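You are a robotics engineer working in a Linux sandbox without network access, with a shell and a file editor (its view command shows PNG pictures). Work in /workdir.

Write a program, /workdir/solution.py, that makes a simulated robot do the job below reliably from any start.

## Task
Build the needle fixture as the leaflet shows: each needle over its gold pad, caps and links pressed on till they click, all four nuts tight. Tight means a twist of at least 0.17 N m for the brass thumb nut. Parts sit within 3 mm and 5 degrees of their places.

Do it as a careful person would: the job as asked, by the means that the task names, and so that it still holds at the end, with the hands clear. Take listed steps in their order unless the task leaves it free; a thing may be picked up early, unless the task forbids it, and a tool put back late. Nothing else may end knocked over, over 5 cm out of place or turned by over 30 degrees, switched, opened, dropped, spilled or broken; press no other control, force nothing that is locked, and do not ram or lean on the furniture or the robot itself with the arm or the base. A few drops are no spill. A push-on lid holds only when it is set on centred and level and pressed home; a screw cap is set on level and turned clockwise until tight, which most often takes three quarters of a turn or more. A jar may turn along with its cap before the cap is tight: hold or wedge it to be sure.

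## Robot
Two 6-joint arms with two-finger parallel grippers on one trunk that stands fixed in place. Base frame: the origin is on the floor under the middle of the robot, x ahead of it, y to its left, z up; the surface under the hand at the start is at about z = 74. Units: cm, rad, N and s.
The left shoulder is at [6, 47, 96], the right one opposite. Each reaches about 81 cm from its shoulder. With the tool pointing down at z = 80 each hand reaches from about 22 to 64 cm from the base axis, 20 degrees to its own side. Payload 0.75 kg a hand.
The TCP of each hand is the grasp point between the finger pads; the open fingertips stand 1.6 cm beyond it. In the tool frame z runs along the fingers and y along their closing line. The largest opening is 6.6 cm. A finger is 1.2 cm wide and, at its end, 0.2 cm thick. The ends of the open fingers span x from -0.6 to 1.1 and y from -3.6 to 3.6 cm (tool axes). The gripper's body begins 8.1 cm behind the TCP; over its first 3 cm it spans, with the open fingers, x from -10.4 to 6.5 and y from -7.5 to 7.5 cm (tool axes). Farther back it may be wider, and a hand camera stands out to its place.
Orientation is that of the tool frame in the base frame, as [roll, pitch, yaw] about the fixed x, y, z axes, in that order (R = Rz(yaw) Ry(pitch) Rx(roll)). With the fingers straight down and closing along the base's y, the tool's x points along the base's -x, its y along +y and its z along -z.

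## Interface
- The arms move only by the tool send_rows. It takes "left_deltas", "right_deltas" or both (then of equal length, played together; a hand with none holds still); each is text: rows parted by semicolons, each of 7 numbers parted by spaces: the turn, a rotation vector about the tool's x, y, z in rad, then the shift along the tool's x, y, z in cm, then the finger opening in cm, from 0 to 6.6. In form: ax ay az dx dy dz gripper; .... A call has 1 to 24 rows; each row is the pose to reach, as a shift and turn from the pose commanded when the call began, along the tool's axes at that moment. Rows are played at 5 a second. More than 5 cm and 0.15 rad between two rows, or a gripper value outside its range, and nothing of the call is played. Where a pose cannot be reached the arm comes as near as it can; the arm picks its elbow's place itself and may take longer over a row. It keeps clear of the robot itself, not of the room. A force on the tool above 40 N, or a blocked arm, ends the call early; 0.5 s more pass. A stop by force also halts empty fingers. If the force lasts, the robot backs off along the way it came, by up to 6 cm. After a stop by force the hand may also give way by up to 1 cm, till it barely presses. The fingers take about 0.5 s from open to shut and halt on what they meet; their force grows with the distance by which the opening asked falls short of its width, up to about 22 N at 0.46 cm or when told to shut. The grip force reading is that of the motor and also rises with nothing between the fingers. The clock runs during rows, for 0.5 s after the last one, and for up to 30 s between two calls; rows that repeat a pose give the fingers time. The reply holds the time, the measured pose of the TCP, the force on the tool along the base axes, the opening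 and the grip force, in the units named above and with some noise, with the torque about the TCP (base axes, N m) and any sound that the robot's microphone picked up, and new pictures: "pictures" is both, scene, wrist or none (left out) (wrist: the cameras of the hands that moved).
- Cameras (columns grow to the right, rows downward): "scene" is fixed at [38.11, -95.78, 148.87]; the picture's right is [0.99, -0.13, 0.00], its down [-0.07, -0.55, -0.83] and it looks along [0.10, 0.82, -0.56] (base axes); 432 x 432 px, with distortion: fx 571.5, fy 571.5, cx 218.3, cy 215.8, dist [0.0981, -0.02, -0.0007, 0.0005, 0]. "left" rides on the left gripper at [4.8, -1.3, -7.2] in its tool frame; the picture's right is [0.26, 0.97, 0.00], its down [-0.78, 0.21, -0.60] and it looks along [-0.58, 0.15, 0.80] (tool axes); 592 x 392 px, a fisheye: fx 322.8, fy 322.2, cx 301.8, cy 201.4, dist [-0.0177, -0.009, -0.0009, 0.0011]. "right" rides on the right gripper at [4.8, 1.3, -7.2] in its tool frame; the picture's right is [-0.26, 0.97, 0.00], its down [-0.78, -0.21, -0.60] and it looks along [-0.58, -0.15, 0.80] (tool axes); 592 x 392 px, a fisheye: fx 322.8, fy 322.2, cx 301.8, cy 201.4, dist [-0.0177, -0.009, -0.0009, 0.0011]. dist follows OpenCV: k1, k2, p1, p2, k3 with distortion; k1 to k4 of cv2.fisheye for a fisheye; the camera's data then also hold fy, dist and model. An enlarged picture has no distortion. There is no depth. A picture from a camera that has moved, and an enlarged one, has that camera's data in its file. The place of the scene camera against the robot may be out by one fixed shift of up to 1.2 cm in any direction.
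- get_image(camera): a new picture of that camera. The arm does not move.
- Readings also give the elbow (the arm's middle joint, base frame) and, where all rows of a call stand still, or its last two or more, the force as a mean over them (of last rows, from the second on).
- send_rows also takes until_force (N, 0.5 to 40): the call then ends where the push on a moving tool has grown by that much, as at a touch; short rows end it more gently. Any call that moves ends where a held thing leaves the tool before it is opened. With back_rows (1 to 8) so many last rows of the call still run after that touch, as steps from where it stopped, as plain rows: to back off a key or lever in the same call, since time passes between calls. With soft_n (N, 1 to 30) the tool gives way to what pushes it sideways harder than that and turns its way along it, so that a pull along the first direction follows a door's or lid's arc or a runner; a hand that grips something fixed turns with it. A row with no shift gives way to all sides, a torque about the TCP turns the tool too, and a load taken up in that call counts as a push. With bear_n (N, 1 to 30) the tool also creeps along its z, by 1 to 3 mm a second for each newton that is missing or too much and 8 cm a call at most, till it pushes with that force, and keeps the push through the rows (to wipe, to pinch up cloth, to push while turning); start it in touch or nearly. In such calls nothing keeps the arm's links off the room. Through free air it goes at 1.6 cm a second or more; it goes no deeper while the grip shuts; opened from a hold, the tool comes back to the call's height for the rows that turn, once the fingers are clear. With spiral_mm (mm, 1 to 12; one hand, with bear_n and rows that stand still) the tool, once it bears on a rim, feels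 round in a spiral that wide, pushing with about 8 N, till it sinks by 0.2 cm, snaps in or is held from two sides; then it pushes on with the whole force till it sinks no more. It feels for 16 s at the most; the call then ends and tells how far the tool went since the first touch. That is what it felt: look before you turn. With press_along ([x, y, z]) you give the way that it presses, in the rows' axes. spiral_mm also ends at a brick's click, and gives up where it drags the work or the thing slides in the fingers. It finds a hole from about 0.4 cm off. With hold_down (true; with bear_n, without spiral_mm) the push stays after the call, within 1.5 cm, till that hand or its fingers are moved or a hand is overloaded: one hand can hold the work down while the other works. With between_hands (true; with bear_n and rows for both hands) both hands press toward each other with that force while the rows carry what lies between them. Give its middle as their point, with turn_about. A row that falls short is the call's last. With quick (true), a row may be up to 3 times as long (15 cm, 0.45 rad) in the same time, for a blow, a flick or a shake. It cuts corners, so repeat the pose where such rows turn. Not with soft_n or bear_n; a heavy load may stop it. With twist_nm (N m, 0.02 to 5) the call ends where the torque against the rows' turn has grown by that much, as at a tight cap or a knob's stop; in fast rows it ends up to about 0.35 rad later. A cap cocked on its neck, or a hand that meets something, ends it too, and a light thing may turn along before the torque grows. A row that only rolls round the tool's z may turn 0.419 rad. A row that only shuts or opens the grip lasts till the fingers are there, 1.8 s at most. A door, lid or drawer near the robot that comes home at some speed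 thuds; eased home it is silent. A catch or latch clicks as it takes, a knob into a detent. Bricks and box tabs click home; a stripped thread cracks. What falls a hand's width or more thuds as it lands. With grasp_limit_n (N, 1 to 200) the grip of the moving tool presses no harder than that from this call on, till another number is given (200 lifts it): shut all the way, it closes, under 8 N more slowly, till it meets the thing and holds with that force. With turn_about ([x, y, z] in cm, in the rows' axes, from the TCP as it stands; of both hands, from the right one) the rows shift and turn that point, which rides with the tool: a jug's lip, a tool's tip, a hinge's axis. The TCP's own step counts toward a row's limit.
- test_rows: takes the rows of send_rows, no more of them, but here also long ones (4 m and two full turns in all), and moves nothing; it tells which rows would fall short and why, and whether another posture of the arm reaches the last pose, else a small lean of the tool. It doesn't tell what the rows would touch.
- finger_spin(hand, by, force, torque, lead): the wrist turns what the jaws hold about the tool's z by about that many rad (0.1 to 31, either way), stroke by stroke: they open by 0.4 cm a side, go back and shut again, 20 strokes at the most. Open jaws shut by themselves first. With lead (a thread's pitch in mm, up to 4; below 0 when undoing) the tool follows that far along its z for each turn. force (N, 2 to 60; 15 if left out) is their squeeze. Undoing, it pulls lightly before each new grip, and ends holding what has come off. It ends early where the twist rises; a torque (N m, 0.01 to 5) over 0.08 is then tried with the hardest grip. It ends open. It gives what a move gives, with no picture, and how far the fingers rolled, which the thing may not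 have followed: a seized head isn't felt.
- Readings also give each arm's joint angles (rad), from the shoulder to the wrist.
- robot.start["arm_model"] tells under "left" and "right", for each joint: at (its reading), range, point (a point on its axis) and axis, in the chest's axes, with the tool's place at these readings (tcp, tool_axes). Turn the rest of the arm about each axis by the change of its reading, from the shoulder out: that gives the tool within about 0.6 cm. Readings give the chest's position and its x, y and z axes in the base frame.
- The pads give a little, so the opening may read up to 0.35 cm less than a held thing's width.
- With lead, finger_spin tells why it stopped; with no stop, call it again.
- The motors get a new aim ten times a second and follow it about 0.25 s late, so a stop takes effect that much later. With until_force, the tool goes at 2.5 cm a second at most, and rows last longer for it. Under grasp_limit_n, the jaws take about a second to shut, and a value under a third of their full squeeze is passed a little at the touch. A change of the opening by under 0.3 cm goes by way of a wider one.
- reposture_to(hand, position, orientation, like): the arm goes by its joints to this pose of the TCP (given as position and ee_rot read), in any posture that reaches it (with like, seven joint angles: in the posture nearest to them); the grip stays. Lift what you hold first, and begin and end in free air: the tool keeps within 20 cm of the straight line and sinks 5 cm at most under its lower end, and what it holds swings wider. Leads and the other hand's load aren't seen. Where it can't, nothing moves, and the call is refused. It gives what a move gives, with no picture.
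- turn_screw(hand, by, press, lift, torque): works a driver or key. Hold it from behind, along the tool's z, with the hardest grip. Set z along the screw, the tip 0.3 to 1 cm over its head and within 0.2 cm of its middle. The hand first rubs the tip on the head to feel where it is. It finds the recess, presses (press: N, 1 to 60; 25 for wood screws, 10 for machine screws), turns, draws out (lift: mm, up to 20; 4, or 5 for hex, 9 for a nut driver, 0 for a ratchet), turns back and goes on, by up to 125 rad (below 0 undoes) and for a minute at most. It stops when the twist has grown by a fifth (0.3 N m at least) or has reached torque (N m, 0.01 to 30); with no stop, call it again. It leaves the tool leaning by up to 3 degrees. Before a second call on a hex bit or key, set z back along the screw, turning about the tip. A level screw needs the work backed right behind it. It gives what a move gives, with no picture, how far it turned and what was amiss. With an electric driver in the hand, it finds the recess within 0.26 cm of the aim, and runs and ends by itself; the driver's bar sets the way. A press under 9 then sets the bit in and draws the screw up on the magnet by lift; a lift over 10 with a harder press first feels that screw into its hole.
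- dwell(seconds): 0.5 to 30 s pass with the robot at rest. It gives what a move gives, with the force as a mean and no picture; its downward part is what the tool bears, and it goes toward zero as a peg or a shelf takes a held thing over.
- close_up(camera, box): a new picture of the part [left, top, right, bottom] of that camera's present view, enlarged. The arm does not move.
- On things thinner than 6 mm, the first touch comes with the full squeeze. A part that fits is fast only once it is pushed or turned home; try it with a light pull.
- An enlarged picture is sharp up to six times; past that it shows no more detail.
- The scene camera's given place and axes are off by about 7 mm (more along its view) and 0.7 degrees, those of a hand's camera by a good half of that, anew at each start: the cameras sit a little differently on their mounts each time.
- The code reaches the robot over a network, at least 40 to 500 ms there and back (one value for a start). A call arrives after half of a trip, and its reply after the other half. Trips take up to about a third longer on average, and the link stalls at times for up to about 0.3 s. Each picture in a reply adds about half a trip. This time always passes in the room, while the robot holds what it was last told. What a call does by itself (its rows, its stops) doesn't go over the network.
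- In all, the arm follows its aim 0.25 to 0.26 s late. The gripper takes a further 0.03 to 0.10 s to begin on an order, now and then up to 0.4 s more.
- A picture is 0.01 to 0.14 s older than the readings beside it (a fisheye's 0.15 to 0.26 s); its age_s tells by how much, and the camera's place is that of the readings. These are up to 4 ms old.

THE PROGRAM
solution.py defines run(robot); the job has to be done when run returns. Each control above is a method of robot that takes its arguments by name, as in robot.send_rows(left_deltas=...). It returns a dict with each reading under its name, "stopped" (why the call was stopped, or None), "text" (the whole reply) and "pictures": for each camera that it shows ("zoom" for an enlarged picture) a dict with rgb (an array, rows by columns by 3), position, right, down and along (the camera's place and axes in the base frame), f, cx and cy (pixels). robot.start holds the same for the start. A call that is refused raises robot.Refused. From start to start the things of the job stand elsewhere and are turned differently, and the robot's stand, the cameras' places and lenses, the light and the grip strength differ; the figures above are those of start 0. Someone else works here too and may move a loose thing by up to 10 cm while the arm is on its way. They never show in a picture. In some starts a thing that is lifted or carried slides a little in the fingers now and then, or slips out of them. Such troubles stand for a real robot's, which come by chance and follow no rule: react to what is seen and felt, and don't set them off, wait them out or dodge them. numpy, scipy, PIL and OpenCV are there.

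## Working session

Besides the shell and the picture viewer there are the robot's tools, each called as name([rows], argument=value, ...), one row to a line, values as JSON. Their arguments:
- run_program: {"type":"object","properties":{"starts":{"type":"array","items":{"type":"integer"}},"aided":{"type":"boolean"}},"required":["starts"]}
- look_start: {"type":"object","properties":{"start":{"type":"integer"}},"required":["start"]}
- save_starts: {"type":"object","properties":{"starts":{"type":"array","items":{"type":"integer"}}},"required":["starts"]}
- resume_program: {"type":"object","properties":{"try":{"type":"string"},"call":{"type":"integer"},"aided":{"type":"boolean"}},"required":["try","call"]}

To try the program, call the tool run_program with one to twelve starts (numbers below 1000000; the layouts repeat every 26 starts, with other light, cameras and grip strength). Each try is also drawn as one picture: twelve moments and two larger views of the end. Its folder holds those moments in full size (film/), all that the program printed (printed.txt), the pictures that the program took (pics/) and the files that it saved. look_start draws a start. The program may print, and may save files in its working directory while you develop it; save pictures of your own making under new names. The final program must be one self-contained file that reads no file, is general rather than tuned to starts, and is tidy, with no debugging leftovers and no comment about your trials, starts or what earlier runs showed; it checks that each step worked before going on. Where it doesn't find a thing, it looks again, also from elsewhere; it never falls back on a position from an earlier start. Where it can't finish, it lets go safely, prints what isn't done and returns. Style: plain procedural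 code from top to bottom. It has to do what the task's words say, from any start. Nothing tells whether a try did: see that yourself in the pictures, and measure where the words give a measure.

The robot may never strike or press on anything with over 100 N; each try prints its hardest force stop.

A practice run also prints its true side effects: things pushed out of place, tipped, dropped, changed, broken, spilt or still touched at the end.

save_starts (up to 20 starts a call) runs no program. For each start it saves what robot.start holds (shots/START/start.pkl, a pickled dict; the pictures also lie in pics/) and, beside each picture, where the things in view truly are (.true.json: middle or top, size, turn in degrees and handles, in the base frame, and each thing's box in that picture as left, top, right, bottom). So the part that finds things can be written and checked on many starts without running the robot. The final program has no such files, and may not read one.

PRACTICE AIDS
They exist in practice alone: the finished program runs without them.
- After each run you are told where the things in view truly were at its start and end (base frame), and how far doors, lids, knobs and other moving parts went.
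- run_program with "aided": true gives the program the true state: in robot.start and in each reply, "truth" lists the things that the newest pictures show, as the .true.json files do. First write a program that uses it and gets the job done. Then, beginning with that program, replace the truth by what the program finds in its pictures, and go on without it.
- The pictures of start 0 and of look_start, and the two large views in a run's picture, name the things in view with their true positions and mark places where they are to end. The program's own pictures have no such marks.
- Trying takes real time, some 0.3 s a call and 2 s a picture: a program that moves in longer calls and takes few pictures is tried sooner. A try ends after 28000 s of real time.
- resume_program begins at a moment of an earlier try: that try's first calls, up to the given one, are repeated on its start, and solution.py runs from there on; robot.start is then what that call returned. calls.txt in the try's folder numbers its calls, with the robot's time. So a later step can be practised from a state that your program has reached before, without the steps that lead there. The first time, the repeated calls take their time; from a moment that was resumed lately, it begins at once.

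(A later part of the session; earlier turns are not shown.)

run_program(starts=[0,5,13,3,1,12,4,9], aided=true)

```text
start 0: the program ran to its end; ended at 1872 s after 898 calls; force stops 1, the hardest at 40 N; side effects: none; picture: runs/020_start0/film.png
truly, at the start (base frame, cm): fixture base middle [55.5, -1.5, 76.5], turned -90.0 degrees; board nest middle [40.9, 4.7, 74.6], turned -87.0 degrees; red test board middle [40.1, -11.9, 74.8], turned -126.0 degrees; steel pillar middle [41.7, -26.0, 75.2], turned -49.0 degrees; red needle arm middle [57.5, 15.7, 75.9], turned -1.0 degrees; steel pillar middle [33.0, -15.9, 75.2], turned 176.0 degrees; yellow needle arm middle [51.3, 14.7, 75.9], turned -168.0 degrees; steel pillar middle [47.5, -27.9, 75.2], turned -116.0 degrees; green needle arm middle [64.0, 19.3, 75.9], turned -169.0 degrees; steel pillar middle [55.3, -17.3, 75.2], turned 155.0 degrees; black needle arm middle [33.3, 7.7, 74.5], turned -18.0 degrees; white retaining cap middle [33.0, -2.4, 74.8], turned -99.0 degrees; white retaining cap middle [50.0, -17.4, 74.8], turned -72.0 degrees; brass thumb nut middle [59.6, -24.0, 75.0], turned -5.0 degrees; brass thumb nut middle [39.8, -21.0, 75.0], turned -9.0 degrees; brass thumb nut middle [32.5, -20.9, 75.0], turned 22.0 degrees
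truly, at the end (base frame, cm): fixture base middle [40.6, -13.1, 76.5], turned -112.0 degrees; board nest middle [37.9, -12.0, 75.7], turned -112.0 degrees; red test board middle [37.9, -12.0, 76.9], turned -112.0 degrees; steel pillar middle [44.6, -17.2, 76.3], turned -132.0 degrees; red needle arm middle [44.6, -9.0, 77.3], turned -79.0 degrees; steel pillar middle [42.8, -21.7, 76.3], turned 31.0 degrees; yellow needle arm middle [43.4, -12.3, 77.3], turned -100.0 degrees; steel pillar middle [46.4, -12.8, 76.3], turned -89.0 degrees; green needle arm middle [42.0, -15.5, 77.3], turned -124.0 degrees; steel pillar middle [48.2, -8.3, 76.3], turned -13.0 degrees; black needle arm middle [40.7, -18.8, 77.3], turned -144.0 degrees; white retaining cap middle [35.7, -17.2, 77.2], turned -63.0 degrees; white retaining cap middle [39.9, -6.8, 77.2], turned -50.0 degrees; brass thumb nut middle [42.8, -21.7, 79.4], turned -134.0 degrees; brass thumb nut middle [44.5, -17.3, 79.4], turned 40.0 degrees; brass thumb nut middle [48.1, -8.3, 79.4], turned 71.0 degrees
The fixture is built.
troubles 1 cpu 197 wall 3090 MB 179

start 5: the program ran to its end; ended at 2201 s after 1025 calls; force stops 1, the hardest at 40 N; side effects: none; picture: runs/020_start5/film.png
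truly, at the start (base frame, cm): fixture base middle [55.5, -1.5, 76.5], turned -90.0 degrees; board nest middle [37.3, 5.7, 74.6], turned -92.0 degrees; red test board middle [38.2, -7.8, 74.8], turned -95.0 degrees; steel pillar middle [59.3, -17.5, 75.2], turned 12.0 degrees; red needle arm middle [43.6, 25.4, 74.5], turned 80.0 degrees; steel pillar middle [47.2, -17.4, 75.2], turned -87.0 degrees; yellow needle arm middle [47.6, 16.8, 75.9], turned 0.0 degrees; steel pillar middle [43.4, -23.3, 75.2], turned -162.0 degrees; green needle arm middle [62.2, 19.1, 75.9], turned -52.0 degrees; steel pillar middle [39.1, -22.5, 75.2], turned -25.0 degrees; black needle arm middle [55.3, 20.8, 75.9], turned -4.0 degrees; white retaining cap middle [52.9, -18.4, 74.8], turned 86.0 degrees; white retaining cap middle [33.7, -19.3, 74.8], turned 0.0 degrees; brass thumb nut middle [55.5, -23.5, 75.0], turned 95.0 degrees; brass thumb nut middle [67.4, -15.6, 75.0], turned 82.0 degrees; brass thumb nut middle [64.6, -20.5, 75.0], turned 72.0 degrees
truly, at the end (base frame, cm): fixture base middle [40.5, -14.1, 76.5], turned -127.0 degrees; board nest middle [38.1, -12.3, 75.7], turned -127.0 degrees; red test board middle [38.2, -12.3, 76.9], turned -127.0 degrees; steel pillar middle [43.2, -19.1, 76.3], turned 121.0 degrees; red needle arm middle [45.3, -11.2, 77.3], turned -95.0 degrees; steel pillar middle [46.0, -15.3, 76.3], turned -58.0 degrees; yellow needle arm middle [43.3, -14.0, 77.3], turned -115.0 degrees; steel pillar middle [40.4, -23.0, 76.3], turned -136.0 degrees; green needle arm middle [41.2, -16.8, 77.3], turned -139.0 degrees; steel pillar middle [49.0, -11.5, 76.3], turned -1.0 degrees; black needle arm middle [39.1, -19.6, 77.3], turned -159.0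 degrees; white retaining cap middle [41.4, -7.8, 77.2], turned -27.0 degrees; white retaining cap middle [34.7, -16.8, 77.2], turned 7.0 degrees; brass thumb nut middle [49.0, -11.5, 79.4], turned -146.0 degrees; brass thumb nut middle [40.3, -23.0, 79.4], turned 107.0 degrees; brass thumb nut middle [46.1, -15.3, 79.4], turned 75.0 degrees
The fixture is built.
troubles 6 cpu 228 wall 3742 MB 218

start 13: the program ran to its end; ended at 1572 s after 745 calls; force stops 2, the hardest at 40 N; side effects: none; picture: runs/020_start13/film.png
truly, at the start (base frame, cm): fixture base middle [55.5, 8.5, 76.5], turned -90.0 degrees; board nest middle [41.5, 13.7, 74.6], turned -87.0 degrees; red test board middle [35.3, -1.0, 74.8], turned -14.0 degrees; steel pillar middle [59.6, -13.3, 75.2], turned 126.0 degrees; red needle arm middle [48.5, 31.9, 75.9], turned -176.0 degrees; steel pillar middle [53.5, -7.1, 75.2], turned -77.0 degrees; yellow needle arm middle [41.2, 18.8, 75.1], turned 115.0 degrees; steel pillar middle [57.5, -9.2, 75.2], turned -64.0 degrees; green needle arm middle [57.7, 28.3, 75.8], turned -127.0 degrees; steel pillar middle [42.4, -2.4, 75.2], turned -88.0 degrees; black needle arm middle [71.9, 36.0, 74.5], turned 173.0 degrees; white retaining cap middle [33.1, 11.3, 74.8], turned -68.0 degrees; white retaining cap middle [33.8, -17.2, 74.8], turned -179.0 degrees; brass thumb nut middle [43.7, -11.5, 75.0], turned 157.0 degrees; brass thumb nut middle [49.3, -11.4, 75.0], turned 176.0 degrees; brass thumb nut middle [33.2, -7.4, 75.0], turned 98.0 degrees
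truly, at the end (base frame, cm): fixture base middle [37.8, -8.5, 76.5], turned -91.0 degrees; board nest middle [34.9, -8.5, 75.7], turned -91.0 degrees; red test board middle [34.9, -8.4, 76.9], turned -91.0 degrees; red needle arm middle [40.1, -3.4, 77.3], turned -58.0 degrees; yellow needle arm middle [52.6, -3.0, 74.6], turned -107.0 degrees; green needle arm middle [57.7, 28.3, 75.8], turned -127.0 degrees; steel pillar middle [43.0, -11.1, 76.3], turned -63.0 degrees; black needle arm middle [71.9, 36.0, 74.5], turned 173.0 degrees; white retaining cap middle [34.7, -14.1, 77.2], turned 110.0 degrees; white retaining cap middle [34.9, -2.9, 77.2], turned -136.0 degrees; brass thumb nut middle [40.4, -24.5, 75.0], turned -177.0 degrees; brass thumb nut middle [45.9, -24.3, 75.0], turned -174.0 degrees; brass thumb nut middle [31.6, 4.6, 75.0], turned -34.0 degrees; brass thumb nut middle [55.0, -14.1, 75.0], turned -88.0 degrees; red supply link middle [31.8, -0.6, 76.8], turned -91.0 degrees; black supply link middle [31.4, -16.2, 76.9], turned -91.0 degrees
Not fitted: yellow arm, green arm, black arm, nut, nut, nut, nut
troubles 13 cpu 274 wall 2197 MB 189

start 3: the program ran to its end; ended at 1881 s after 755 calls; force stops 12, the hardest at 42 N; side effects: none; picture: runs/020_start3/film.png
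truly, at the start (base frame, cm): fixture base middle [55.5, -6.5, 76.5], turned -90.0 degrees; board nest middle [41.1, -0.6, 74.6], turned -90.0 degrees; red test board middle [41.9, -14.0, 74.8], turned -88.0 degrees; steel pillar middle [58.6, -20.7, 75.2], turned 168.0 degrees; red needle arm middle [59.2, 11.4, 75.9], turned 2.0 degrees; steel pillar middle [50.8, -33.3, 75.2], turned -39.0 degrees; yellow needle arm middle [30.8, 1.3, 74.5], turned -179.0 degrees; steel pillar middle [40.5, -21.5, 75.2], turned 65.0 degrees; green needle arm middle [47.4, 11.5, 75.6], turned -166.0 degrees; steel pillar middle [55.9, -24.6, 75.2], turned 159.0 degrees; black needle arm middle [39.2, 4.6, 74.9], turned 74.0 degrees; white retaining cap middle [33.7, -6.0, 74.8], turned 12.0 degrees; white retaining cap middle [35.4, -19.0, 74.8], turned -54.0 degrees; brass thumb nut middle [36.1, -29.4, 75.0], turned 51.0 degrees; brass thumb nut middle [48.8, -20.2, 75.0], turned 102.0 degrees; brass thumb nut middle [44.0, -28.8, 75.0], turned -155.0 degrees
truly, at the end (base frame, cm): fixture base middle [44.2, -14.1, 76.5], turned -106.0 degrees; board nest middle [41.4, -13.3, 75.7], turned -106.0 degrees; red test board middle [41.5, -13.3, 76.9], turned -106.0 degrees; steel pillar middle [49.9, -13.3, 76.3], turned -68.0 degrees; red needle arm middle [47.8, -9.7, 77.3], turned -73.0 degrees; steel pillar middle [51.2, -8.6, 76.3], turned 80.0 degrees; yellow needle arm middle [46.9, -13.0, 77.3], turned -94.0 degrees; steel pillar middle [48.6, -17.9, 76.3], turned 53.0 degrees; green needle arm middle [46.0, -16.4, 78.5], turned 62.0 degrees; steel pillar middle [47.3, -22.4, 76.3], turned 22.0 degrees; black needle arm middle [40.7, 4.0, 74.6], turned -30.0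 degrees; white retaining cap middle [39.9, -18.7, 77.2], turned -19.0 degrees; white retaining cap middle [42.9, -7.9, 77.2], turned -13.0 degrees; brass thumb nut middle [36.1, -29.4, 75.0], turned 51.0 degrees; brass thumb nut middle [53.2, -29.2, 75.0], turned -179.0 degrees; brass thumb nut middle [44.0, -28.8, 75.0], turned -155.0 degrees
Not fitted: black arm, nut, nut, nut, nut
troubles 18 cpu 293 wall 2589 MB 190

start 1: the program ran to its end; ended at 2620 s after 1426 calls; force stops 0; side effects: none; picture: runs/020_start1/film.png
truly, at the start (base frame, cm): fixture base middle [55.5, 8.5, 76.5], turned -90.0 degrees; board nest middle [40.9, 13.8, 74.6], turned -91.0 degrees; red test board middle [43.2, 0.3, 74.8], turned -86.0 degrees; steel pillar middle [60.7, -5.7, 75.2], turned 3.0 degrees; red needle arm middle [55.8, 26.0, 75.9], turned 3.0 degrees; steel pillar middle [45.5, -6.8, 75.2], turned 34.0 degrees; yellow needle arm middle [44.1, 35.6, 74.5], turned -81.0 degrees; steel pillar middle [60.3, -11.8, 75.2], turned 142.0 degrees; green needle arm middle [61.5, 27.6, 75.9], turned 0.0 degrees; steel pillar middle [39.7, -17.0, 75.2], turned 1.0 degrees; black needle arm middle [40.3, 16.9, 75.1], turned -54.0 degrees; white retaining cap middle [35.3, 1.1, 74.8], turned 21.0 degrees; white retaining cap middle [33.1, 35.4, 74.8], turned 65.0 degrees; brass thumb nut middle [33.9, -4.9, 75.0], turned 155.0 degrees; brass thumb nut middle [65.2, -15.1, 75.0], turned -69.0 degrees; brass thumb nut middle [55.4, -6.4, 75.0], turned -82.0 degrees
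truly, at the end (base frame, cm): fixture base middle [37.8, -9.2, 76.5], turned -90.0 degrees; board nest middle [34.9, -9.2, 75.7], turned 90.0 degrees; red test board middle [34.9, -9.2, 76.9], turned -90.0 degrees; steel pillar middle [43.0, -16.3, 76.3], turned 139.0 degrees; red needle arm middle [40.0, -3.9, 77.3], turned -57.0 degrees; steel pillar middle [43.0, -1.9, 76.3], turned 40.0 degrees; yellow needle arm middle [40.0, -7.5, 77.3], turned -78.0 degrees; steel pillar middle [43.0, -11.6, 76.3], turned -65.0 degrees; green needle arm middle [40.0, -11.0, 77.3], turned -102.0 degrees; steel pillar middle [42.9, -6.8, 76.3], turned 35.0 degrees; black needle arm middle [40.0, -14.4, 77.3], turned -122.0 degrees; white retaining cap middle [34.8, -3.6, 77.2], turned 169.0 degrees; white retaining cap middle [34.9, -14.8, 77.2], turned -100.0 degrees; brass thumb nut middle [33.0, 4.8, 75.0], turned -89.0 degrees; brass thumb nut middle [65.0, -14.8, 75.0], turned -43.0 degrees; brass thumb nut middle [48.9, -11.3, 75.0], turned -59.0 degrees
Not fitted: nut, nut, nut, nut
troubles 20 cpu 313 wall 4896 MB 185

start 12: the program ran to its end; ended at 816 s after 409 calls; force stops 0; side effects: none; picture: runs/020_start12/film.png
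truly, at the start (base frame, cm): fixture base middle [55.5, -11.5, 76.5], turned -90.0 degrees; board nest middle [42.7, -8.4, 74.6], turned -83.0 degrees; red test board middle [37.2, -22.8, 74.8], turned -9.0 degrees; steel pillar middle [40.0, -34.7, 75.2], turned 140.0 degrees; red needle arm middle [61.6, 6.3, 74.7], turned 92.0 degrees; steel pillar middle [45.2, -19.7, 75.2], turned -163.0 degrees; yellow needle arm middle [33.5, -10.0, 74.5], turned -53.0 degrees; steel pillar middle [64.5, -30.3, 75.2], turned -123.0 degrees; green needle arm middle [62.7, 14.2, 74.5], turned -70.0 degrees; steel pillar middle [44.0, -37.1, 75.2], turned 14.0 degrees; black needle arm middle [52.2, 6.3, 75.9], turned 0.0 degrees; white retaining cap middle [33.6, -31.3, 74.8], turned -25.0 degrees; white retaining cap middle [35.0, -16.1, 74.8], turned -90.0 degrees; brass thumb nut middle [54.0, -32.9, 75.0], turned 17.0 degrees; brass thumb nut middle [51.9, -27.2, 75.0], turned 18.0 degrees; brass thumb nut middle [45.1, -25.9, 75.0], turned 145.0 degrees
truly, at the end (base frame, cm): fixture base middle [45.9, -19.1, 76.5], turned -107.0 degrees; board nest middle [43.1, -18.2, 75.7], turned -107.0 degrees; red test board middle [43.2, -18.1, 76.9], turned -107.0 degrees; steel pillar middle [40.0, -34.7, 75.2], turned 140.0 degrees; red needle arm middle [61.6, 6.3, 74.7], turned 92.0 degrees; steel pillar middle [40.7, -2.9, 75.2], turned -65.0 degrees; yellow needle arm middle [33.5, -10.0, 74.5], turned -53.0 degrees; steel pillar middle [64.5, -30.3, 75.2], turned -123.0 degrees; green needle arm middle [62.7, 14.2, 74.5], turned -70.0 degrees; steel pillar middle [44.0, -37.1, 75.2], turned 14.0 degrees; black needle arm middle [52.2, 6.3, 75.9], turned 0.0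 degrees; white retaining cap middle [44.7, -12.8, 77.2], turned 4.0 degrees; white retaining cap middle [41.4, -23.6, 77.2], turned -62.0 degrees; brass thumb nut middle [54.0, -32.9, 75.0], turned 17.0 degrees; brass thumb nut middle [49.1, -34.8, 75.0], turned -156.0 degrees; brass thumb nut middle [32.5, -22.8, 75.0], turned 119.0 degrees
Stopped: no black link is to be found
Not fitted: black link, pillar, pillar, pillar, pillar, red arm, yellow arm, green arm, black arm, nut, nut, nut, nut
troubles 5 cpu 164 wall 1226 MB 262

start 4: the program ran to its end; ended at 1529 s after 774 calls; force stops 1, the hardest at 40 N; side effects: none; picture: runs/020_start4/film.png
truly, at the start (base frame, cm): fixture base middle [55.5, -1.5, 76.5], turned -90.0 degrees; board nest middle [41.5, 3.7, 74.6], turned -87.0 degrees; red test board middle [41.0, -9.0, 74.8], turned -94.0 degrees; steel pillar middle [32.2, 8.5, 75.2], turned -148.0 degrees; red needle arm middle [57.1, 16.8, 75.9], turned -49.0 degrees; steel pillar middle [46.5, -16.2, 75.2], turned 48.0 degrees; yellow needle arm middle [42.6, 8.9, 75.0], turned -28.0 degrees; steel pillar middle [31.0, -15.5, 75.2], turned 2.0 degrees; green needle arm middle [59.9, 25.3, 74.5], turned -179.0 degrees; steel pillar middle [63.2, -24.6, 75.2], turned -156.0 degrees; black needle arm middle [63.8, 19.5, 76.1], turned 175.0 degrees; white retaining cap middle [33.6, -6.7, 74.8], turned -108.0 degrees; white retaining cap middle [34.2, -26.5, 74.8], turned -6.0 degrees; brass thumb nut middle [39.5, -25.3, 75.0], turned -156.0 degrees; brass thumb nut middle [51.5, -25.0, 75.0], turned 9.0 degrees; brass thumb nut middle [41.9, -18.9, 75.0], turned -84.0 degrees
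truly, at the end (base frame, cm): fixture base middle [43.4, -12.0, 76.5], turned -101.0 degrees; board nest middle [40.4, -11.5, 75.7], turned -101.0 degrees; red test board middle [40.5, -11.5, 76.9], turned -101.0 degrees; steel pillar middle [48.0, -15.4, 76.3], turned -47.0 degrees; red needle arm middle [46.5, -7.3, 77.3], turned -68.0 degrees; steel pillar middle [49.9, -5.9, 76.3], turned 83.0 degrees; yellow needle arm middle [45.9, -10.7, 77.3], turned -89.0 degrees; steel pillar middle [49.0, -10.7, 76.3], turned -124.0 degrees; green needle arm middle [45.1, -14.2, 77.3], turned -113.0 degrees; black needle arm middle [44.4, -17.6, 77.3], turned -134.0 degrees; white retaining cap middle [41.5, -5.9, 77.2], turned -72.0 degrees; white retaining cap middle [39.4, -16.9, 77.2], turned -31.0 degrees; brass thumb nut middle [46.9, -27.1, 75.0], turned -151.0 degrees; brass thumb nut middle [49.9, -5.9, 79.4], turned -35.0 degrees; brass thumb nut middle [39.2, -27.9, 75.0], turned -67.0 degrees; brass thumb nut middle [59.1, -20.0, 75.0], turned -17.0 degrees
Stopped: the base can't be brought into reach
Not fitted: nut, nut, nut, nut
troubles 9 cpu 219 wall 2309 MB 220

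start 9: the program ran to its end; ended at 2092 s after 1006 calls; force stops 0; side effects: none; picture: runs/020_start9/film.png
truly, at the start (base frame, cm): fixture base middle [55.5, 8.5, 76.5], turned -90.0 degrees; board nest middle [39.5, 15.7, 74.6], turned -97.0 degrees; red test board middle [42.9, 1.9, 74.8], turned -95.0 degrees; steel pillar middle [59.6, -10.8, 75.2], turned -71.0 degrees; red needle arm middle [52.9, 34.2, 74.5], turned -83.0 degrees; steel pillar middle [31.3, 12.9, 75.2], turned 99.0 degrees; yellow needle arm middle [64.9, 34.4, 74.5], turned 2.0 degrees; steel pillar middle [44.8, -7.0, 75.2], turned 12.0 degrees; green needle arm middle [58.7, 22.9, 75.2], turned 131.0 degrees; steel pillar middle [65.0, -4.4, 75.2], turned -87.0 degrees; black needle arm middle [52.2, 26.3, 75.9], turned 0.0 degrees; white retaining cap middle [32.5, 20.9, 74.8], turned 2.0 degrees; white retaining cap middle [34.3, -5.9, 74.8], turned -162.0 degrees; brass thumb nut middle [54.0, -8.1, 75.0], turned -163.0 degrees; brass thumb nut middle [36.6, -12.2, 75.0], turned -19.0 degrees; brass thumb nut middle [40.5, -16.8, 75.0], turned 3.0 degrees
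truly, at the end (base frame, cm): fixture base middle [36.6, -10.9, 76.5], turned -95.0 degrees; board nest middle [33.6, -10.5, 75.7], turned -95.0 degrees; red test board middle [33.7, -10.5, 76.9], turned -95.0 degrees; steel pillar middle [42.0, -8.9, 76.3], turned -73.0 degrees; red needle arm middle [39.2, -5.9, 77.3], turned -62.0 degrees; steel pillar middle [42.4, -4.2, 76.3], turned 140.0 degrees; yellow needle arm middle [39.0, -9.3, 77.3], turned -84.0 degrees; steel pillar middle [41.1, -18.5, 76.3], turned -57.0 degrees; green needle arm middle [38.6, -12.8, 78.6], turned 73.0 degrees; steel pillar middle [41.6, -13.7, 76.3], turned 153.0 degrees; black needle arm middle [38.3, -16.3, 77.3], turned -128.0 degrees; white retaining cap middle [34.1, -5.0, 77.2], turned 146.0 degrees; white retaining cap middle [33.1, -16.2, 77.2], turned -27.0 degrees; brass thumb nut middle [42.4, -4.1, 79.4], turned 173.0 degrees; brass thumb nut middle [41.9, -8.9, 79.4], turned -118.0 degrees; brass thumb nut middle [41.5, -13.7, 79.4], turned 84.0 degrees
The fixture is built.
troubles 6 cpu 224 wall 3430 MB 183
```

```bash
cd /workdir; for s in 0 5 13 3 1 12 4 9; do echo "== $s"; grep -E "TROUBLE|STOPPED|stock|search|base at|heard" runs/020_start$s/notes.txt | grep -v -E "heard.*(snap|click)" | sed 's/  */ /g' | cut -c1-130 | awk '{printf "%s | ", $0} END {print ""}' | sed 's/TROUBLE/T/g' | cut -c1-2300; done
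```

```text
== 0
 82 353 stock nest:0.77 board:0.80 cap:0.80 cap:0.79 pillar:0.86 pillar:0.86 pillar:0.85 pillar:0.81 nut:0.85 nut:0.85 nut:0.83 nu |  225 781 base at [ 42.1 -14. ] -17 out -0.9 |  437 1353 T stopped in row 9 (right hand): the force on the tool passed its limit at 40 N (the readings are from after the s | 
== 5
 82 354 stock nest:0.79 board:0.94 cap:0.82 cap:0.79 pillar:0.86 pillar:0.86 pillar:0.84 pillar:0.83 nut:0.84 nut:0.81 nut:0.81 nu |  126 463 T stopped in row 19 (right hand): the force on the tool passed its limit at 40 N (the readings are from after the s |  214 721 T the fingers didn't get hold of the pillar |  217 734 T the pillar isn't where it was |  226 762 T stopped in row 24 (right hand): the held thing left the tool; the commanded pose is now the measured one |  240 803 T stopped in row 6 (right hand): the held thing left the tool; the commanded pose is now the measured one |  264 871 base at [ 41.5 -12.8] -23 out -0.7 |  349 1094 T the black link isn't where it was |  349 1094 search black link 2 |  463 1391 search pillar 2 | 
== 13
 86 363 stock nest:0.70 board:0.89 cap:0.75 cap:0.70 pillar:0.88 pillar:0.86 pillar:0.85 pillar:0.83 nut:0.82 nut:0.82 nut:0.81 nu |  95 395 T stopped in row 9 (left hand): the held thing left the tool; the commanded pose is now the measured one |  271 905 base at [37.6 -9.2] -2 out -0.7 |  487 1453 search yellow arm 2 |  510 1531 T something lies where the yellow arm was to go |  513 1543 T stopped in row 9 (left hand): the force on the tool passed its limit at 40 N (the readings are from after the st |  518 1555 T stopped in row 7 (left hand): the force on the tool passed its limit at 40 N (the readings are from after the st |  519 1558 heard: thud |  519 1558 T stopped in row 5 (left hand): the held thing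 left the tool; the commanded pose is now the measured one |  520 1559 search yellow arm 2 |  585 1732 T the fingers didn't get hold of the yellow arm |  594 1756 T the fingers didn't get hold of the yellow arm |  594 1756 search yellow arm 2 |  625 1845 T the fingers didn't get hold of the yellow arm |  634 1868 T the fingers didn't get hold of the yellow arm |  634 1868 search yellow arm 2 |  665 1952 T the fingers didn't get hold of the yellow arm |  674 1975 T the fingers didn't get hold of the yellow arm |  674 1975 search yellow arm 2 |  716 2104 T the fingers didn't get hold of the yellow arm |  723 2129 T the fingers didn't get hold of the yellow arm |  723 2129 search yellow arm 2 | 
== 3
 94 467 stock nest:0.75 board:0.86 cap:0.77 cap:0.73 pillar:0.85 pillar:0.85 pillar:0.84 pillar:0.82 nut:0.84 nut:0.84 nut:0.84 nu |  237 943 base at [ 44. -15.2] -17 out -0.2 |  546 1891 T stopped in row 16 (left hand): the held thing left the tool; the commanded pose is now the measured one |  547 1892 search green arm 2 |  565 1944 T the black arm isn't where it was |  588 2010 search black arm 2 |  632 2161 T stopped in row 8 (left hand): the force on the tool passed its limit at 42 N (the readings are from after the st |  637 2175 T stopped in row 5 (left hand): the force on the tool passed its limit at 40 N (the readings are from after the st |  642 2190 T stopped in row 7 (left hand): the force on the tool passed its limit at 40 N (the readings are from after the st |  647 2206 T stopped in row 11 (left hand): the force on the tool passed its limit at 40 N (the readings are from after the s |  652 2221 T stopped in row 6 (left hand): the force on the tool passed its limit at 40 N (the readings are from after the st |  657 2235 T stopped in row 8 (left hand): the force on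 the tool passed its limit at 40 N (the readings are from after the st |  662 2250 T stopped in row 8 (left hand): the force on the tool passed its limit at 40 N (the readings are from after the st |  667 2266 T stopped in row 7 (left hand): the force on the tool passed its limit at 40 N (the readings are from after the st |  672 2280 T stopped in row 8 (left hand): the force on the tool passed its limit at 40 N (the readings are from after the st |  677 2294 T stopped in row 8 (left hand): the force on the tool passed its limit at 40 N (the readings are from after the st |  682 2310 T stopped in row 7 (left hand): the force on the tool passed its limit at 40 N (the readings are from after the st |  687 2324 T stopped in row 9 (left hand): the force on the tool passed its limit at 40 N (the readings are from after the st |  690 2332 T stopped in row 7 (left hand): the held thing left the tool; the commanded pose is now the measured one |  691 2333 search black arm 2 |  708 2397 search black arm 4 |  726 2480 T out of the left arm's reach |  733 2505 T the fingers didn't get hold of the black arm |  740 2527 T the fingers didn't get hold of the black arm |  740 2527 search black arm 2 | 
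== 1
 94 412 stock nest:0.71 board:0.90 cap:0.78 cap:0.74 pillar:0.90 pillar:0.89 pillar:0.86 pillar:0.84 nut:0.85 nut:0.83 nut:0.82 nu |  112 463 T the fingers didn't get hold of the nest |  246 843 T stopped in row 24 (right hand): the held thing left the tool; the commanded pose is now the measured one |  290 968 T stopped in row 12 (right hand): the held thing left the tool; the commanded pose is now the measured one |  309 1013 T stopped in row 9 (right hand): the held thing left the tool; the commanded pose is now the measured one |  328 1058 T stopped in row 10 (right hand): the held thing left the tool; the commanded pose is now the measured one |  341 1092 T stopped in row 11 (right hand): the held thing left the tool; the commanded pose is now the measured one |  354 1126 T stopped in row 13 (right hand): the held thing left the tool; the commanded pose is now the measured one |  378 1195 base at [38.9 -9.8] 1 out -0.3 |  851 2647 T the nut isn't in place |  859 2670 T stopped in row 8 (right hand): the held thing left the tool; the commanded pose is now the measured one |  938 2982 T the nut won't go in |  996 3232 T the nut won't go in | 1062 3511 T the nut won't go in | 1121 3748 T the nut won't go in | 1176 3955 T the nut won't go in | 1237 4212 T the nut won't go in | 1295 4452 T the nut won't go in | 1361 4734 T the nut won't go in | 1373 4767 T stopped in row 5 (right hand): the held thing left the tool; the commanded pose is now the measured one | 1402 4844 T stopped in row 6 (right hand): the held thing left the tool; the commanded pose is now the measured one | 1403 4845 search nut 2 | 1422 4888 T stopped in row 5 (right hand): the held thing left the tool; the commanded pose is now the measured one | 
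== 12
 96 389 stock nest:0.70 board:0.91 cap:0.75 cap:0.73 pillar:0.86 pillar:0.84 pillar:0.82 pillar:0.80 nut:0.84 nut:0.81 nut:0.80 nu |  108 418 T the nest sits askew in the fingers |  116 447 T the nest isn't where it was |  116 447 search nest 2 |  225 764 base at [ 46.2 -19. ] -17 out -0.8 |  275 877 T the fingers didn't get hold of the red link |  281 889 T the fingers didn't get hold of the red link |  281 889 search red link 2 |  331 1021 T the black link isn't where it was |  331 1021 search black link 2 |  335 1031 search black link 4 |  343 1052 search black link 13 |  376 1135 search black link 13 |  408 1216 STOPPED Traceback (most recent call last): | 
== 4
 86 378 stock nest:0.73 board:0.89 cap:0.81 cap:0.77 pillar:0.88 pillar:0.88 pillar:0.81 pillar:0.80 nut:0.88 nut:0.87 nut:0.86 nu |  143 533 T stopped in row 20 (right hand): the force on the tool passed its limit at 40 N (the readings are from after the s |  191 661 T the fingers didn't get hold of the nut |  194 674 T the nut isn't where it was |  226 768 T stopped in row 17 (right hand): the held thing left the tool; the commanded pose is now the measured one |  252 838 T the fingers didn't get hold of the base |  272 908 base at [ 40.4 -12.7] -14 out -1.2 |  767 2289 T out of the right arm's reach |  769 2294 T out of the right arm's reach |  771 2298 T out of the right arm's reach |  773 2302 T the nut isn't in place |  773 2304 STOPPED Traceback (most recent call last): | 
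== 9
 86 365 stock nest:0.81 board:0.86 cap:0.82 cap:0.79 pillar:0.90 pillar:0.86 pillar:0.81 pillar:0.77 nut:0.84 nut:0.83 nut:0.82 nu |  227 766 T stopped in row 8 (right hand): the held thing left the tool; the commanded pose is now the measured one |  252 855 base at [37.1 -9.2] 1 out -0.9 |  437 1340 T the pillar won't go in |  519 1572 search pillar 2 |  626 1852 T the fingers didn't get hold of the green arm |  632 1864 T the fingers didn't get hold of the green arm |  632 1864 search green arm 2 |  648 1903 T the fingers didn't get hold of the green arm |  671 1963 T stopped in row 20 (right hand): the held thing left the tool; the commanded pose is now the measured one |  672 1964 search green arm 2 | 
```

View /workdir/runs/020_start0/film.png

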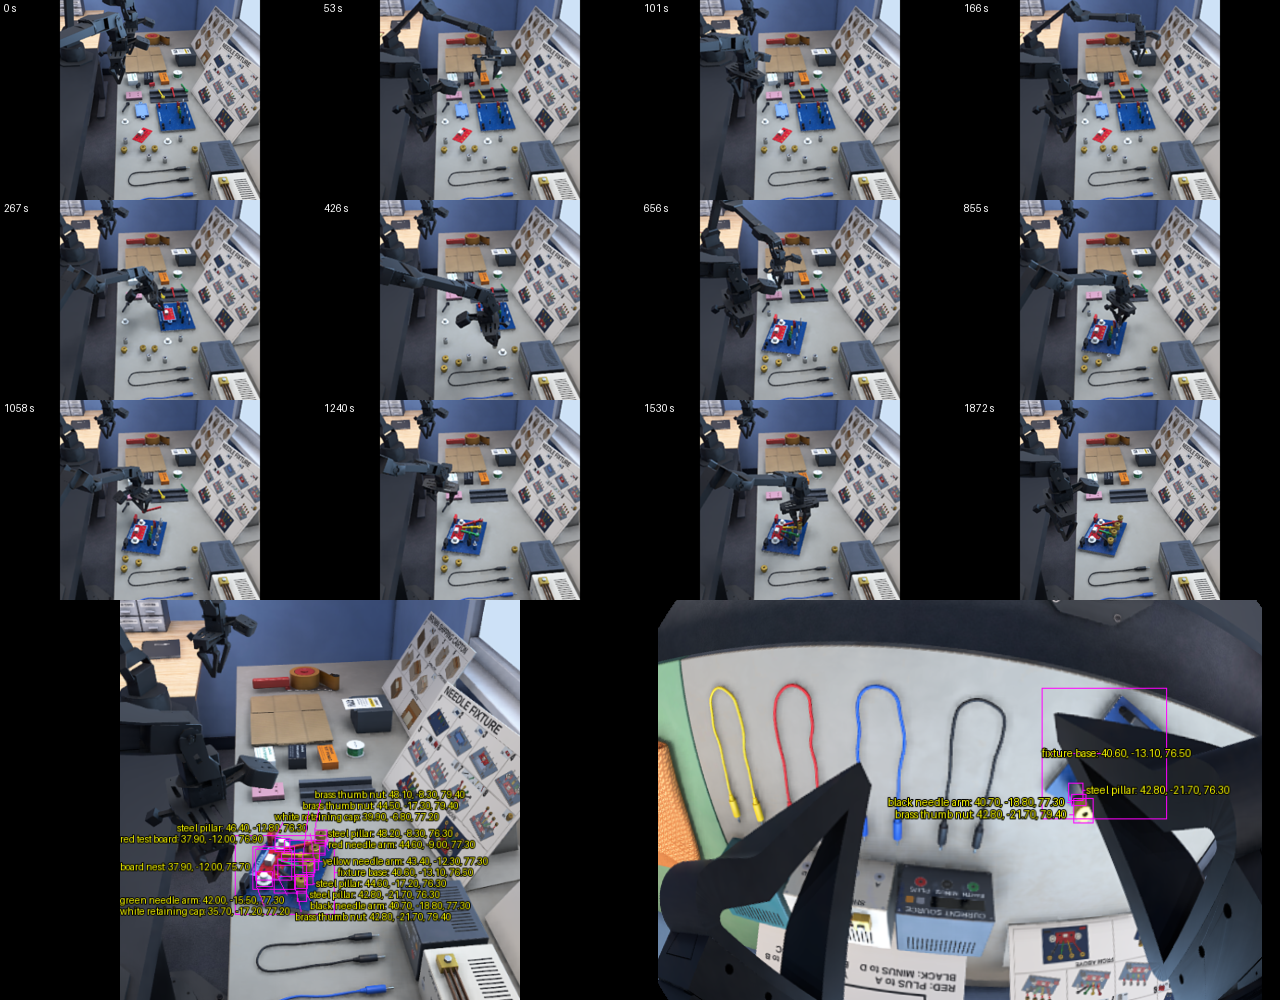

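```bash
cd /workdir; cat > dev/n.sh <<'EOF'
#!/bin/bash
# n.sh run/start from to [filter-out]
awk -v a=$2 -v b=$3 '$1>=a && $1<=b' /workdir/runs/${1/\//_start}/notes.txt | grep -v -E "${4:-^$}" | sed -E 's/^ *([0-9]+) +[0-9]+/\1/; s/  +/ /g; s/\[ /[/g; s/ \]/]/g; s/stopped in row//; s/\(the readings.*//; s/; the commanded pose.*//' | cut -c1-${W:-150}
EOF
chmod +x dev/n.sh; dev/n.sh 020/0 415 445; echo; dev/n.sh 020/5 118 132; echo;  dev/n.sh 020/4 136 150; echo; dev/n.sh 020/0 690 765 "dots|settle"
```

```text
415 settle [0.04 0.06 0.12]
416 dots #91 37 [-0.02 0.01 0.01] [0.1 0.1 0.]
416 in hand #91 [0.75 0.71 0.7 0.74] w 1.39 [0.08 0.01 0.03 0. 0.2 0.]
416 off [0.02 -0.08 4.31]
417 sink to 3.40 [0.05 0.07 3.24] w 1.39 F [-2. -1. 1.] Mz -0.02 
418 sink to -0.05 [0.04 0.06 -0.02] w 1.39 F [3. 2. 4.] Mz -0.01 
422 dots #92 37 [0.02 0.01 -0.] [0.1 0.1 0.]
422 check #92 0.73 [0.06 0.08 -0.] [0. -0. 0.] truth [5.19 2.53 1.2] [5.18 7.34 1.2]
422 FITTED pillar
422 direct pillar 0.7
422 take pillar right [35.8 1.7 75.2] lean 0 w 1.58 cost 0.0
424 seen #93 0.74 [0.03 -0.01 0.] [-0. 0. -0.]
427 at grip [0.02 0.01 -0.05]
428 shut 1.49 of 1.58
431 dots #94 48 [-0.02 -0.05 -0.01] [0.1 0.1 -0.]
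431 in hand #94 [0.63 0.62 0.61 0.69] w 1.49 [-0.1 -0.04 0.26 0. 2.5 0.]
433 settle [0. -0.08 -0.11]
434 settle [-0. 0.02 0.01]
435 dots #95 41 [0.11 0.08 0.02] [0.3 -0.2 0.1]
435 in hand #95 [0.73 0.68 0.67 0.64] w 1.49 [-0.1 -0.04 0.26 0. 2.5 0.]
435 off [0. -0.03 4.43]
436 sink to 3.40 [0.03 0.03 3.62] w 1.49 F [-2. -2. 6.] Mz -0.01 
437 TROUBLE  9 (right hand): the force on the tool passed its limit at 40 N 
437 put pillar [52.5 -19.2 74.] lean 0 cost 1.8
442 in hand #96 [0.17 0.52 0.13 0.51] w 1.41 [-0.76 -0.12 0.13 0. 2.5 0.]
443 down [0.12 -0.05 0.42]
445 direct pillar 1.7
445 take pillar right [42.2 -26.6 75.2] lean 9 w 1.58 cost 0.8

119 settle [-0.06 -0.04 -0.24]
120 settle [0.2 0.18 0.48]
122 settle [-0.05 -0.03 -0.05]
123 settle [0.04 0.04 0.12]
124 dots #43 26 [-0.03 -0.04 0.01] [0.1 0.1 -0.1]
124 in hand #43 [0.79 0.74 0.73 0.7] w 1.41 [-0.01 0.01 0.03 0. -0.4 0.]
124 off [-0.04 -0.03 0.57]
125 sink to -0.20 [0.15 0.1 -0.07] w 1.41 F [2. 3. 4.] Mz -0.03 
126 TROUBLE  19 (right hand): the force on the tool passed its limit at 40 N 
126 put board [42.5 0.2 74.] lean 0 cost 2.3
130 in hand #44 [0.81 0.75 0.74 0.71] w 1.41 [-0.04 0.02 0.03 0. -0.4 0.]
131 down [-0.04 -0.06 0.01]

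136 settle [-0.01 -0.01 0.01]
137 dots #47 32 [-0.07 -0.05 -0.02] [-0. 0.1 0.1]
137 in hand #47 [0.76 0.71 0.7 0.69] w 1.38 [0.06 0.02 -0.03 0. -0. 0.]
137 off [0.1 0.07 0.76]
139 settle [0.06 0.06 -0.07]
140 settle [0.06 0.06 0.23]
141 dots #48 30 [-0. -0.02 -0.05] [-0.1 0.1 0.]
141 in hand #48 [0.77 0.72 0.71 0.7] w 1.38 [0.06 0.02 -0.03 0. -0. 0.]
141 off [-0.02 -0.03 0.51]
142 sink to -0.20 [0.1 0.06 -0.] w 1.38 F [-16. -13. 3.] Mz -0.04 
143 TROUBLE  20 (right hand): the force on the tool passed its limit at 40 N 
143 put board [41.5 -3.2 74.] lean 0 cost 2.4
147 in hand #49 [0.76 0.72 0.71 0.69] w 1.38 [0.06 0.03 -0.03 0. -0. 0.]
148 down [0.06 -0.07 -0.11]
150 direct board 2.0
150 take board right [41.4 -3.2 74.8] lean 17 w 1.47 cost 0.0

691 stroke slow 0 q5 2.75 z -0.23 w 2.23 F [-8. -7. 0.] Mz 0.06 
692 regrip [0.04 -0.13 -0.29]
693 -> [-0.08 0.16 -0.01]
695 stroke slow 0 q5 2.74 z -0.07 w 2.31 F [4. 4. -0.] Mz 0.06 
696 regrip [0.06 -0.15 -0.3]
697 -> [-0.08 -0.05 -0.02]
699 stroke slow 0 q5 -0.92 z -0.00 w 2.25 F [-5. -2. 0.] Mz -0.09  7 (right hand): the torque grew by the amount
700 regrip [0.09 -0.09 0.04]
702 stroke slow 1 q5 1.26 z 0.23 w 2.24 F [-5. -3. -0.] Mz -0.13  9 (right hand): the torque grew by the amount
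708 check #134 0.83 [0.01 0.03 -0.] [0. -0. 0.] truth [5.34 7.17 4.3]
708 FITTED nut
708 direct nut 0.5
708 take nut right [38.2 -28.7 74.9] lean 0 w 2.38 cost 0.0
710 seen #135 0.81 [0.09 -0.1 -0.] [-0. -0. 0.]
713 at grip [-0.04 0.01 0.01]
714 shut 2.32 of 2.38
717 in hand #136 [0.68 0.65 0.64 0.57] w 2.32 [0.08 -0.01 0. 0. 0.2 0.]
724 in hand #137 [0.59 0.57 0.55 0.55] w 2.32 [0.07 -0.01 0. 0. 0.2 0.]
724 off [0.04 0.05 1.38]
725 sink to 0.45 [0.01 0.05 0.58] w 2.32 F [-6. -4. 2.] Mz 0.02 
726 stroke slow 0 q5 2.75 z 0.33 w 2.32 F [-4. -4. 5.] Mz 0.05 
727 regrip [0.05 0.05 0.25]
729 stroke slow 0 q5 2.74 z 0.16 w 2.25 F [-4. -4. -1.] Mz 0.01 
730 regrip [0.02 0.03 0.2]
732 stroke slow 0 q5 2.75 z 0.13 w 2.30 F [1. 0. 0.] Mz 0.01 
733 regrip [0.12 0.05 0.21]
734 -> [-0.11 -0.01 -0.01]
736 stroke slow 0 q5 2.74 z -0.07 w 2.25 F [-0. 0. 0.] Mz 0.05 
737 regrip [0.03 -0.02 -0.02]
739 stroke slow 0 q5 2.74 z -0.08 w 2.30 F [1. 0. -0.] Mz 0.01 
740 regrip [-0.04 -0.07 -0.07]
742 stroke slow 0 q5 2.74 z -0.14 w 2.25 F [5. 3. -0.] Mz 0.01 
743 regrip [0.08 0.05 0.07]
745 stroke slow 0 q5 2.74 z -0.02 w 2.26 F [3. 2. -1.] Mz 0.02 
746 regrip [0.14 0.09 0.03]
748 stroke slow 0 q5 -1.16 z 0.01 w 2.27 F [-5. -3. 0.] Mz -0.16  6 (right hand): the torque grew by the amount
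749 regrip [0.07 -0.24 -0.]
750 -> [-0.04 0.38 0.04]
752 stroke slow 1 q5 1.03 z 0.16 w 2.29 F [0. -0. -0.] Mz -0.11  7 (right hand): the torque grew by the amount
758 check #138 0.79 [0.01 0.02 0.] [0. -0. 0.] truth [5.21 7.24 4.3]
758 FITTED nut
758 direct nut 0.5
758 take nut right [32.9 -30.8 74.9] lean 0 w 2.38 cost 0.0
760 seen #139 0.80 [0.08 -0.12 -0.] [0. 0. 0.]
763 at grip [0.07 -0.06 0.16]
764 shut 2.26 of 2.38
```

```bash
cd /workdir; dev/n.sh 020/1 800 900 "dots" | head -90; dev/n.sh 020/4 735 775 "dots"
```

```text
801 stroke slow 0 q5 -0.37 z -0.17 w 2.29 F [-6. -6. 0.] Mz -0.11  3 (right hand): the torque grew by the amount
802 regrip [-0.1 0.02 -0.15]
804 stroke slow 1 q5 2.67 z 0.48 w 0.01 F [-2. -3. -0.] Mz -0.03  23 (right hand): the held thing left the tool
805 regrip [-1.23 1.07 0.52]
806 -> [-1.24 0.98 0.51]
815 check #157 0.84 [0.03 0.02 -0.04] [0. -0. 0.] truth 
816 regrip [0.08 0.28 2.7]
817 -> [-0.02 0.04 -0.02]
819 stroke slow 0 q5 -0.36 z -0.28 w 2.23 F [4. 3. 5.] Mz -0.21  3 (right hand): the torque grew by the amount
820 regrip [-0.09 -0.2 -0.29]
821 -> [0.36 0.65 1.]
823 stroke slow 1 q5 1.26 z 1.08 w 0.00 F [-8. -8. -0.] Mz -0.05  10 (right hand): the held thing left the tool
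824 regrip [1.83 -0.56 1.21]
825 -> [0.22 0.45 1.39]
833 check #158 0.83 [0.01 0.03 -0.02] [-0. -0. 0.] truth 
834 regrip [0.01 0.13 2.63]
835 -> [0.02 0.06 -0.14]
837 stroke slow 0 q5 -0.39 z -0.19 w 2.29 F [-4. -5. 5.] Mz -0.04  3 (right hand): the torque grew by the amount
838 regrip [0.06 -0.04 -0.31]
839 -> [0.39 0.6 0.85]
841 stroke slow 1 q5 1.67 z 0.81 w 0.03 F [-2. -2. 0.] Mz -0.02  13 (right hand): the held thing left the tool
842 regrip [1.95 -0.95 0.81]
843 -> [1.13 -0.23 1.39]
851 check #159 0.84 [0.01 0.03 -0.02] [-0. -0. 0.] truth 
851 TROUBLE the nut isn't in place
851 direct nut inf
851 relay cost 10.2
851 take nut right [65.7 -16.5 74.9] lean 43 w 2.38 cost 5.8
853 seen #160 0.82 [-0.07 0.05 -0.01] [-0. 0. 0.]
856 at grip [0.07 -0.04 0.04]
857 shut 2.31 of 2.38
858 put nut [51. -15.5 74.] lean 0 cost 2.1
859 TROUBLE  8 (right hand): the held thing left the tool
860 direct nut inf
860 relay cost 1.2
860 take nut left [32.6 13.8 74.9] lean 0 w 2.38 cost 0.0
867 seen #161 0.79 [-0.02 -0.15 -0.] [0. -0. 0.]
870 at grip [-0.08 -0.12 0.13]
871 shut 2.27 of 2.38
872 put nut [34. 3.2 74.] lean 0 cost 0.9
874 in hand #162 [0.67 0.61 0.6 0.54] w 2.27 [-0.15 0.05 0.12 0. 0. 0.]
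875 down [-0.14 0.06 0.03]
877 direct nut 0.7
877 take nut right [34.1 3.2 74.9] lean 0 w 2.38 cost 0.0
882 seen #163 0.80 [-0.01 0.04 -0.] [0. 0. 0.]
885 at grip [-0.15 -0.14 0.12]
886 shut 2.30 of 2.38
890 in hand #164 [0.58 0.64 0.63 0.62] w 2.30 [-0.02 -0.07 -0.21 0. -0.2 0.]
892 settle [0.02 -0.01 -0.19]
893 settle [-0.06 -0.14 -0.52]
895 settle [-0.01 -0.02 -0.06]
896 settle [-0.09 -0.1 -0.52]
897 in hand #165 [0.54 0.67 0.67 0.61] w 2.28 [0.04 -0.07 -0.51 0. -0.2 0.]
897 off [0.03 0.05 1.97]
898 sink to 0.45 [0.09 0.08 1.96] w 2.28 F [-10. -12. 13.] Mz 0.02 
735 regrip [0.11 0.05 0.29]
736 -> [0.03 -0.02 0.05]
738 stroke slow 0 q5 2.74 z -0.02 w 2.29 F [-5. -4. -1.] Mz 0.10 
739 regrip [-0.01 -0.04 -0.04]
741 stroke slow 0 q5 2.74 z -0.10 w 2.26 F [-10. -10. -0.] Mz 0.07 
742 regrip [0.11 -0.02 -0.05]
744 stroke slow 0 q5 2.74 z -0.12 w 2.26 F [-1. -1. 0.] Mz 0.05 
745 regrip [0.06 -0.1 -0.01]
747 stroke slow 0 q5 2.74 z -0.07 w 2.30 F [-5. -6. -0.] Mz 0.05 
748 regrip [-0.01 -0.03 -0.17]
750 stroke slow 0 q5 -0.60 z -0.18 w 2.25 F [4. 2. 1.] Mz -0.22  7 (right hand): the torque grew by the amount
751 regrip [0.17 0.02 0.08]
753 stroke slow 1 q5 2.73 z 0.70 w 2.24 F [-3. -3. -7.] Mz 0.20 
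754 regrip [0.33 0.37 1.03]
755 -> [0.33 0.27 1.03]
757 stroke slow 0 q5 -2.53 z 1.28 w 0.00 F [-5. -9. -0.] Mz 0.03  4 (right hand): the torque grew by the amount
758 regrip [0.5 -1.01 0.99]
759 -> [0.51 -0.94 0.96]
767 check #148 0.86 [0.03 0.03 -0.03] [0. -0. 0.] truth [5.22 7.23 4.3]
767 TROUBLE out of the right arm's reach
769 check #149 0.84 [0.05 0.02 -0.04] [0. -0. -0.] truth [5.22 7.23 4.3]
769 TROUBLE out of the right arm's reach
771 check #150 0.84 [0.05 0.02 -0.04] [0. -0. -0.] truth [5.22 7.23 4.3]
771 TROUBLE out of the right arm's reach
773 check #151 0.85 [0.05 0.03 -0.04] [0. -0. -0.] truth [5.22 7.23 4.3]
773 TROUBLE the nut isn't in place
773 STOPPED Traceback (most recent call last):
```

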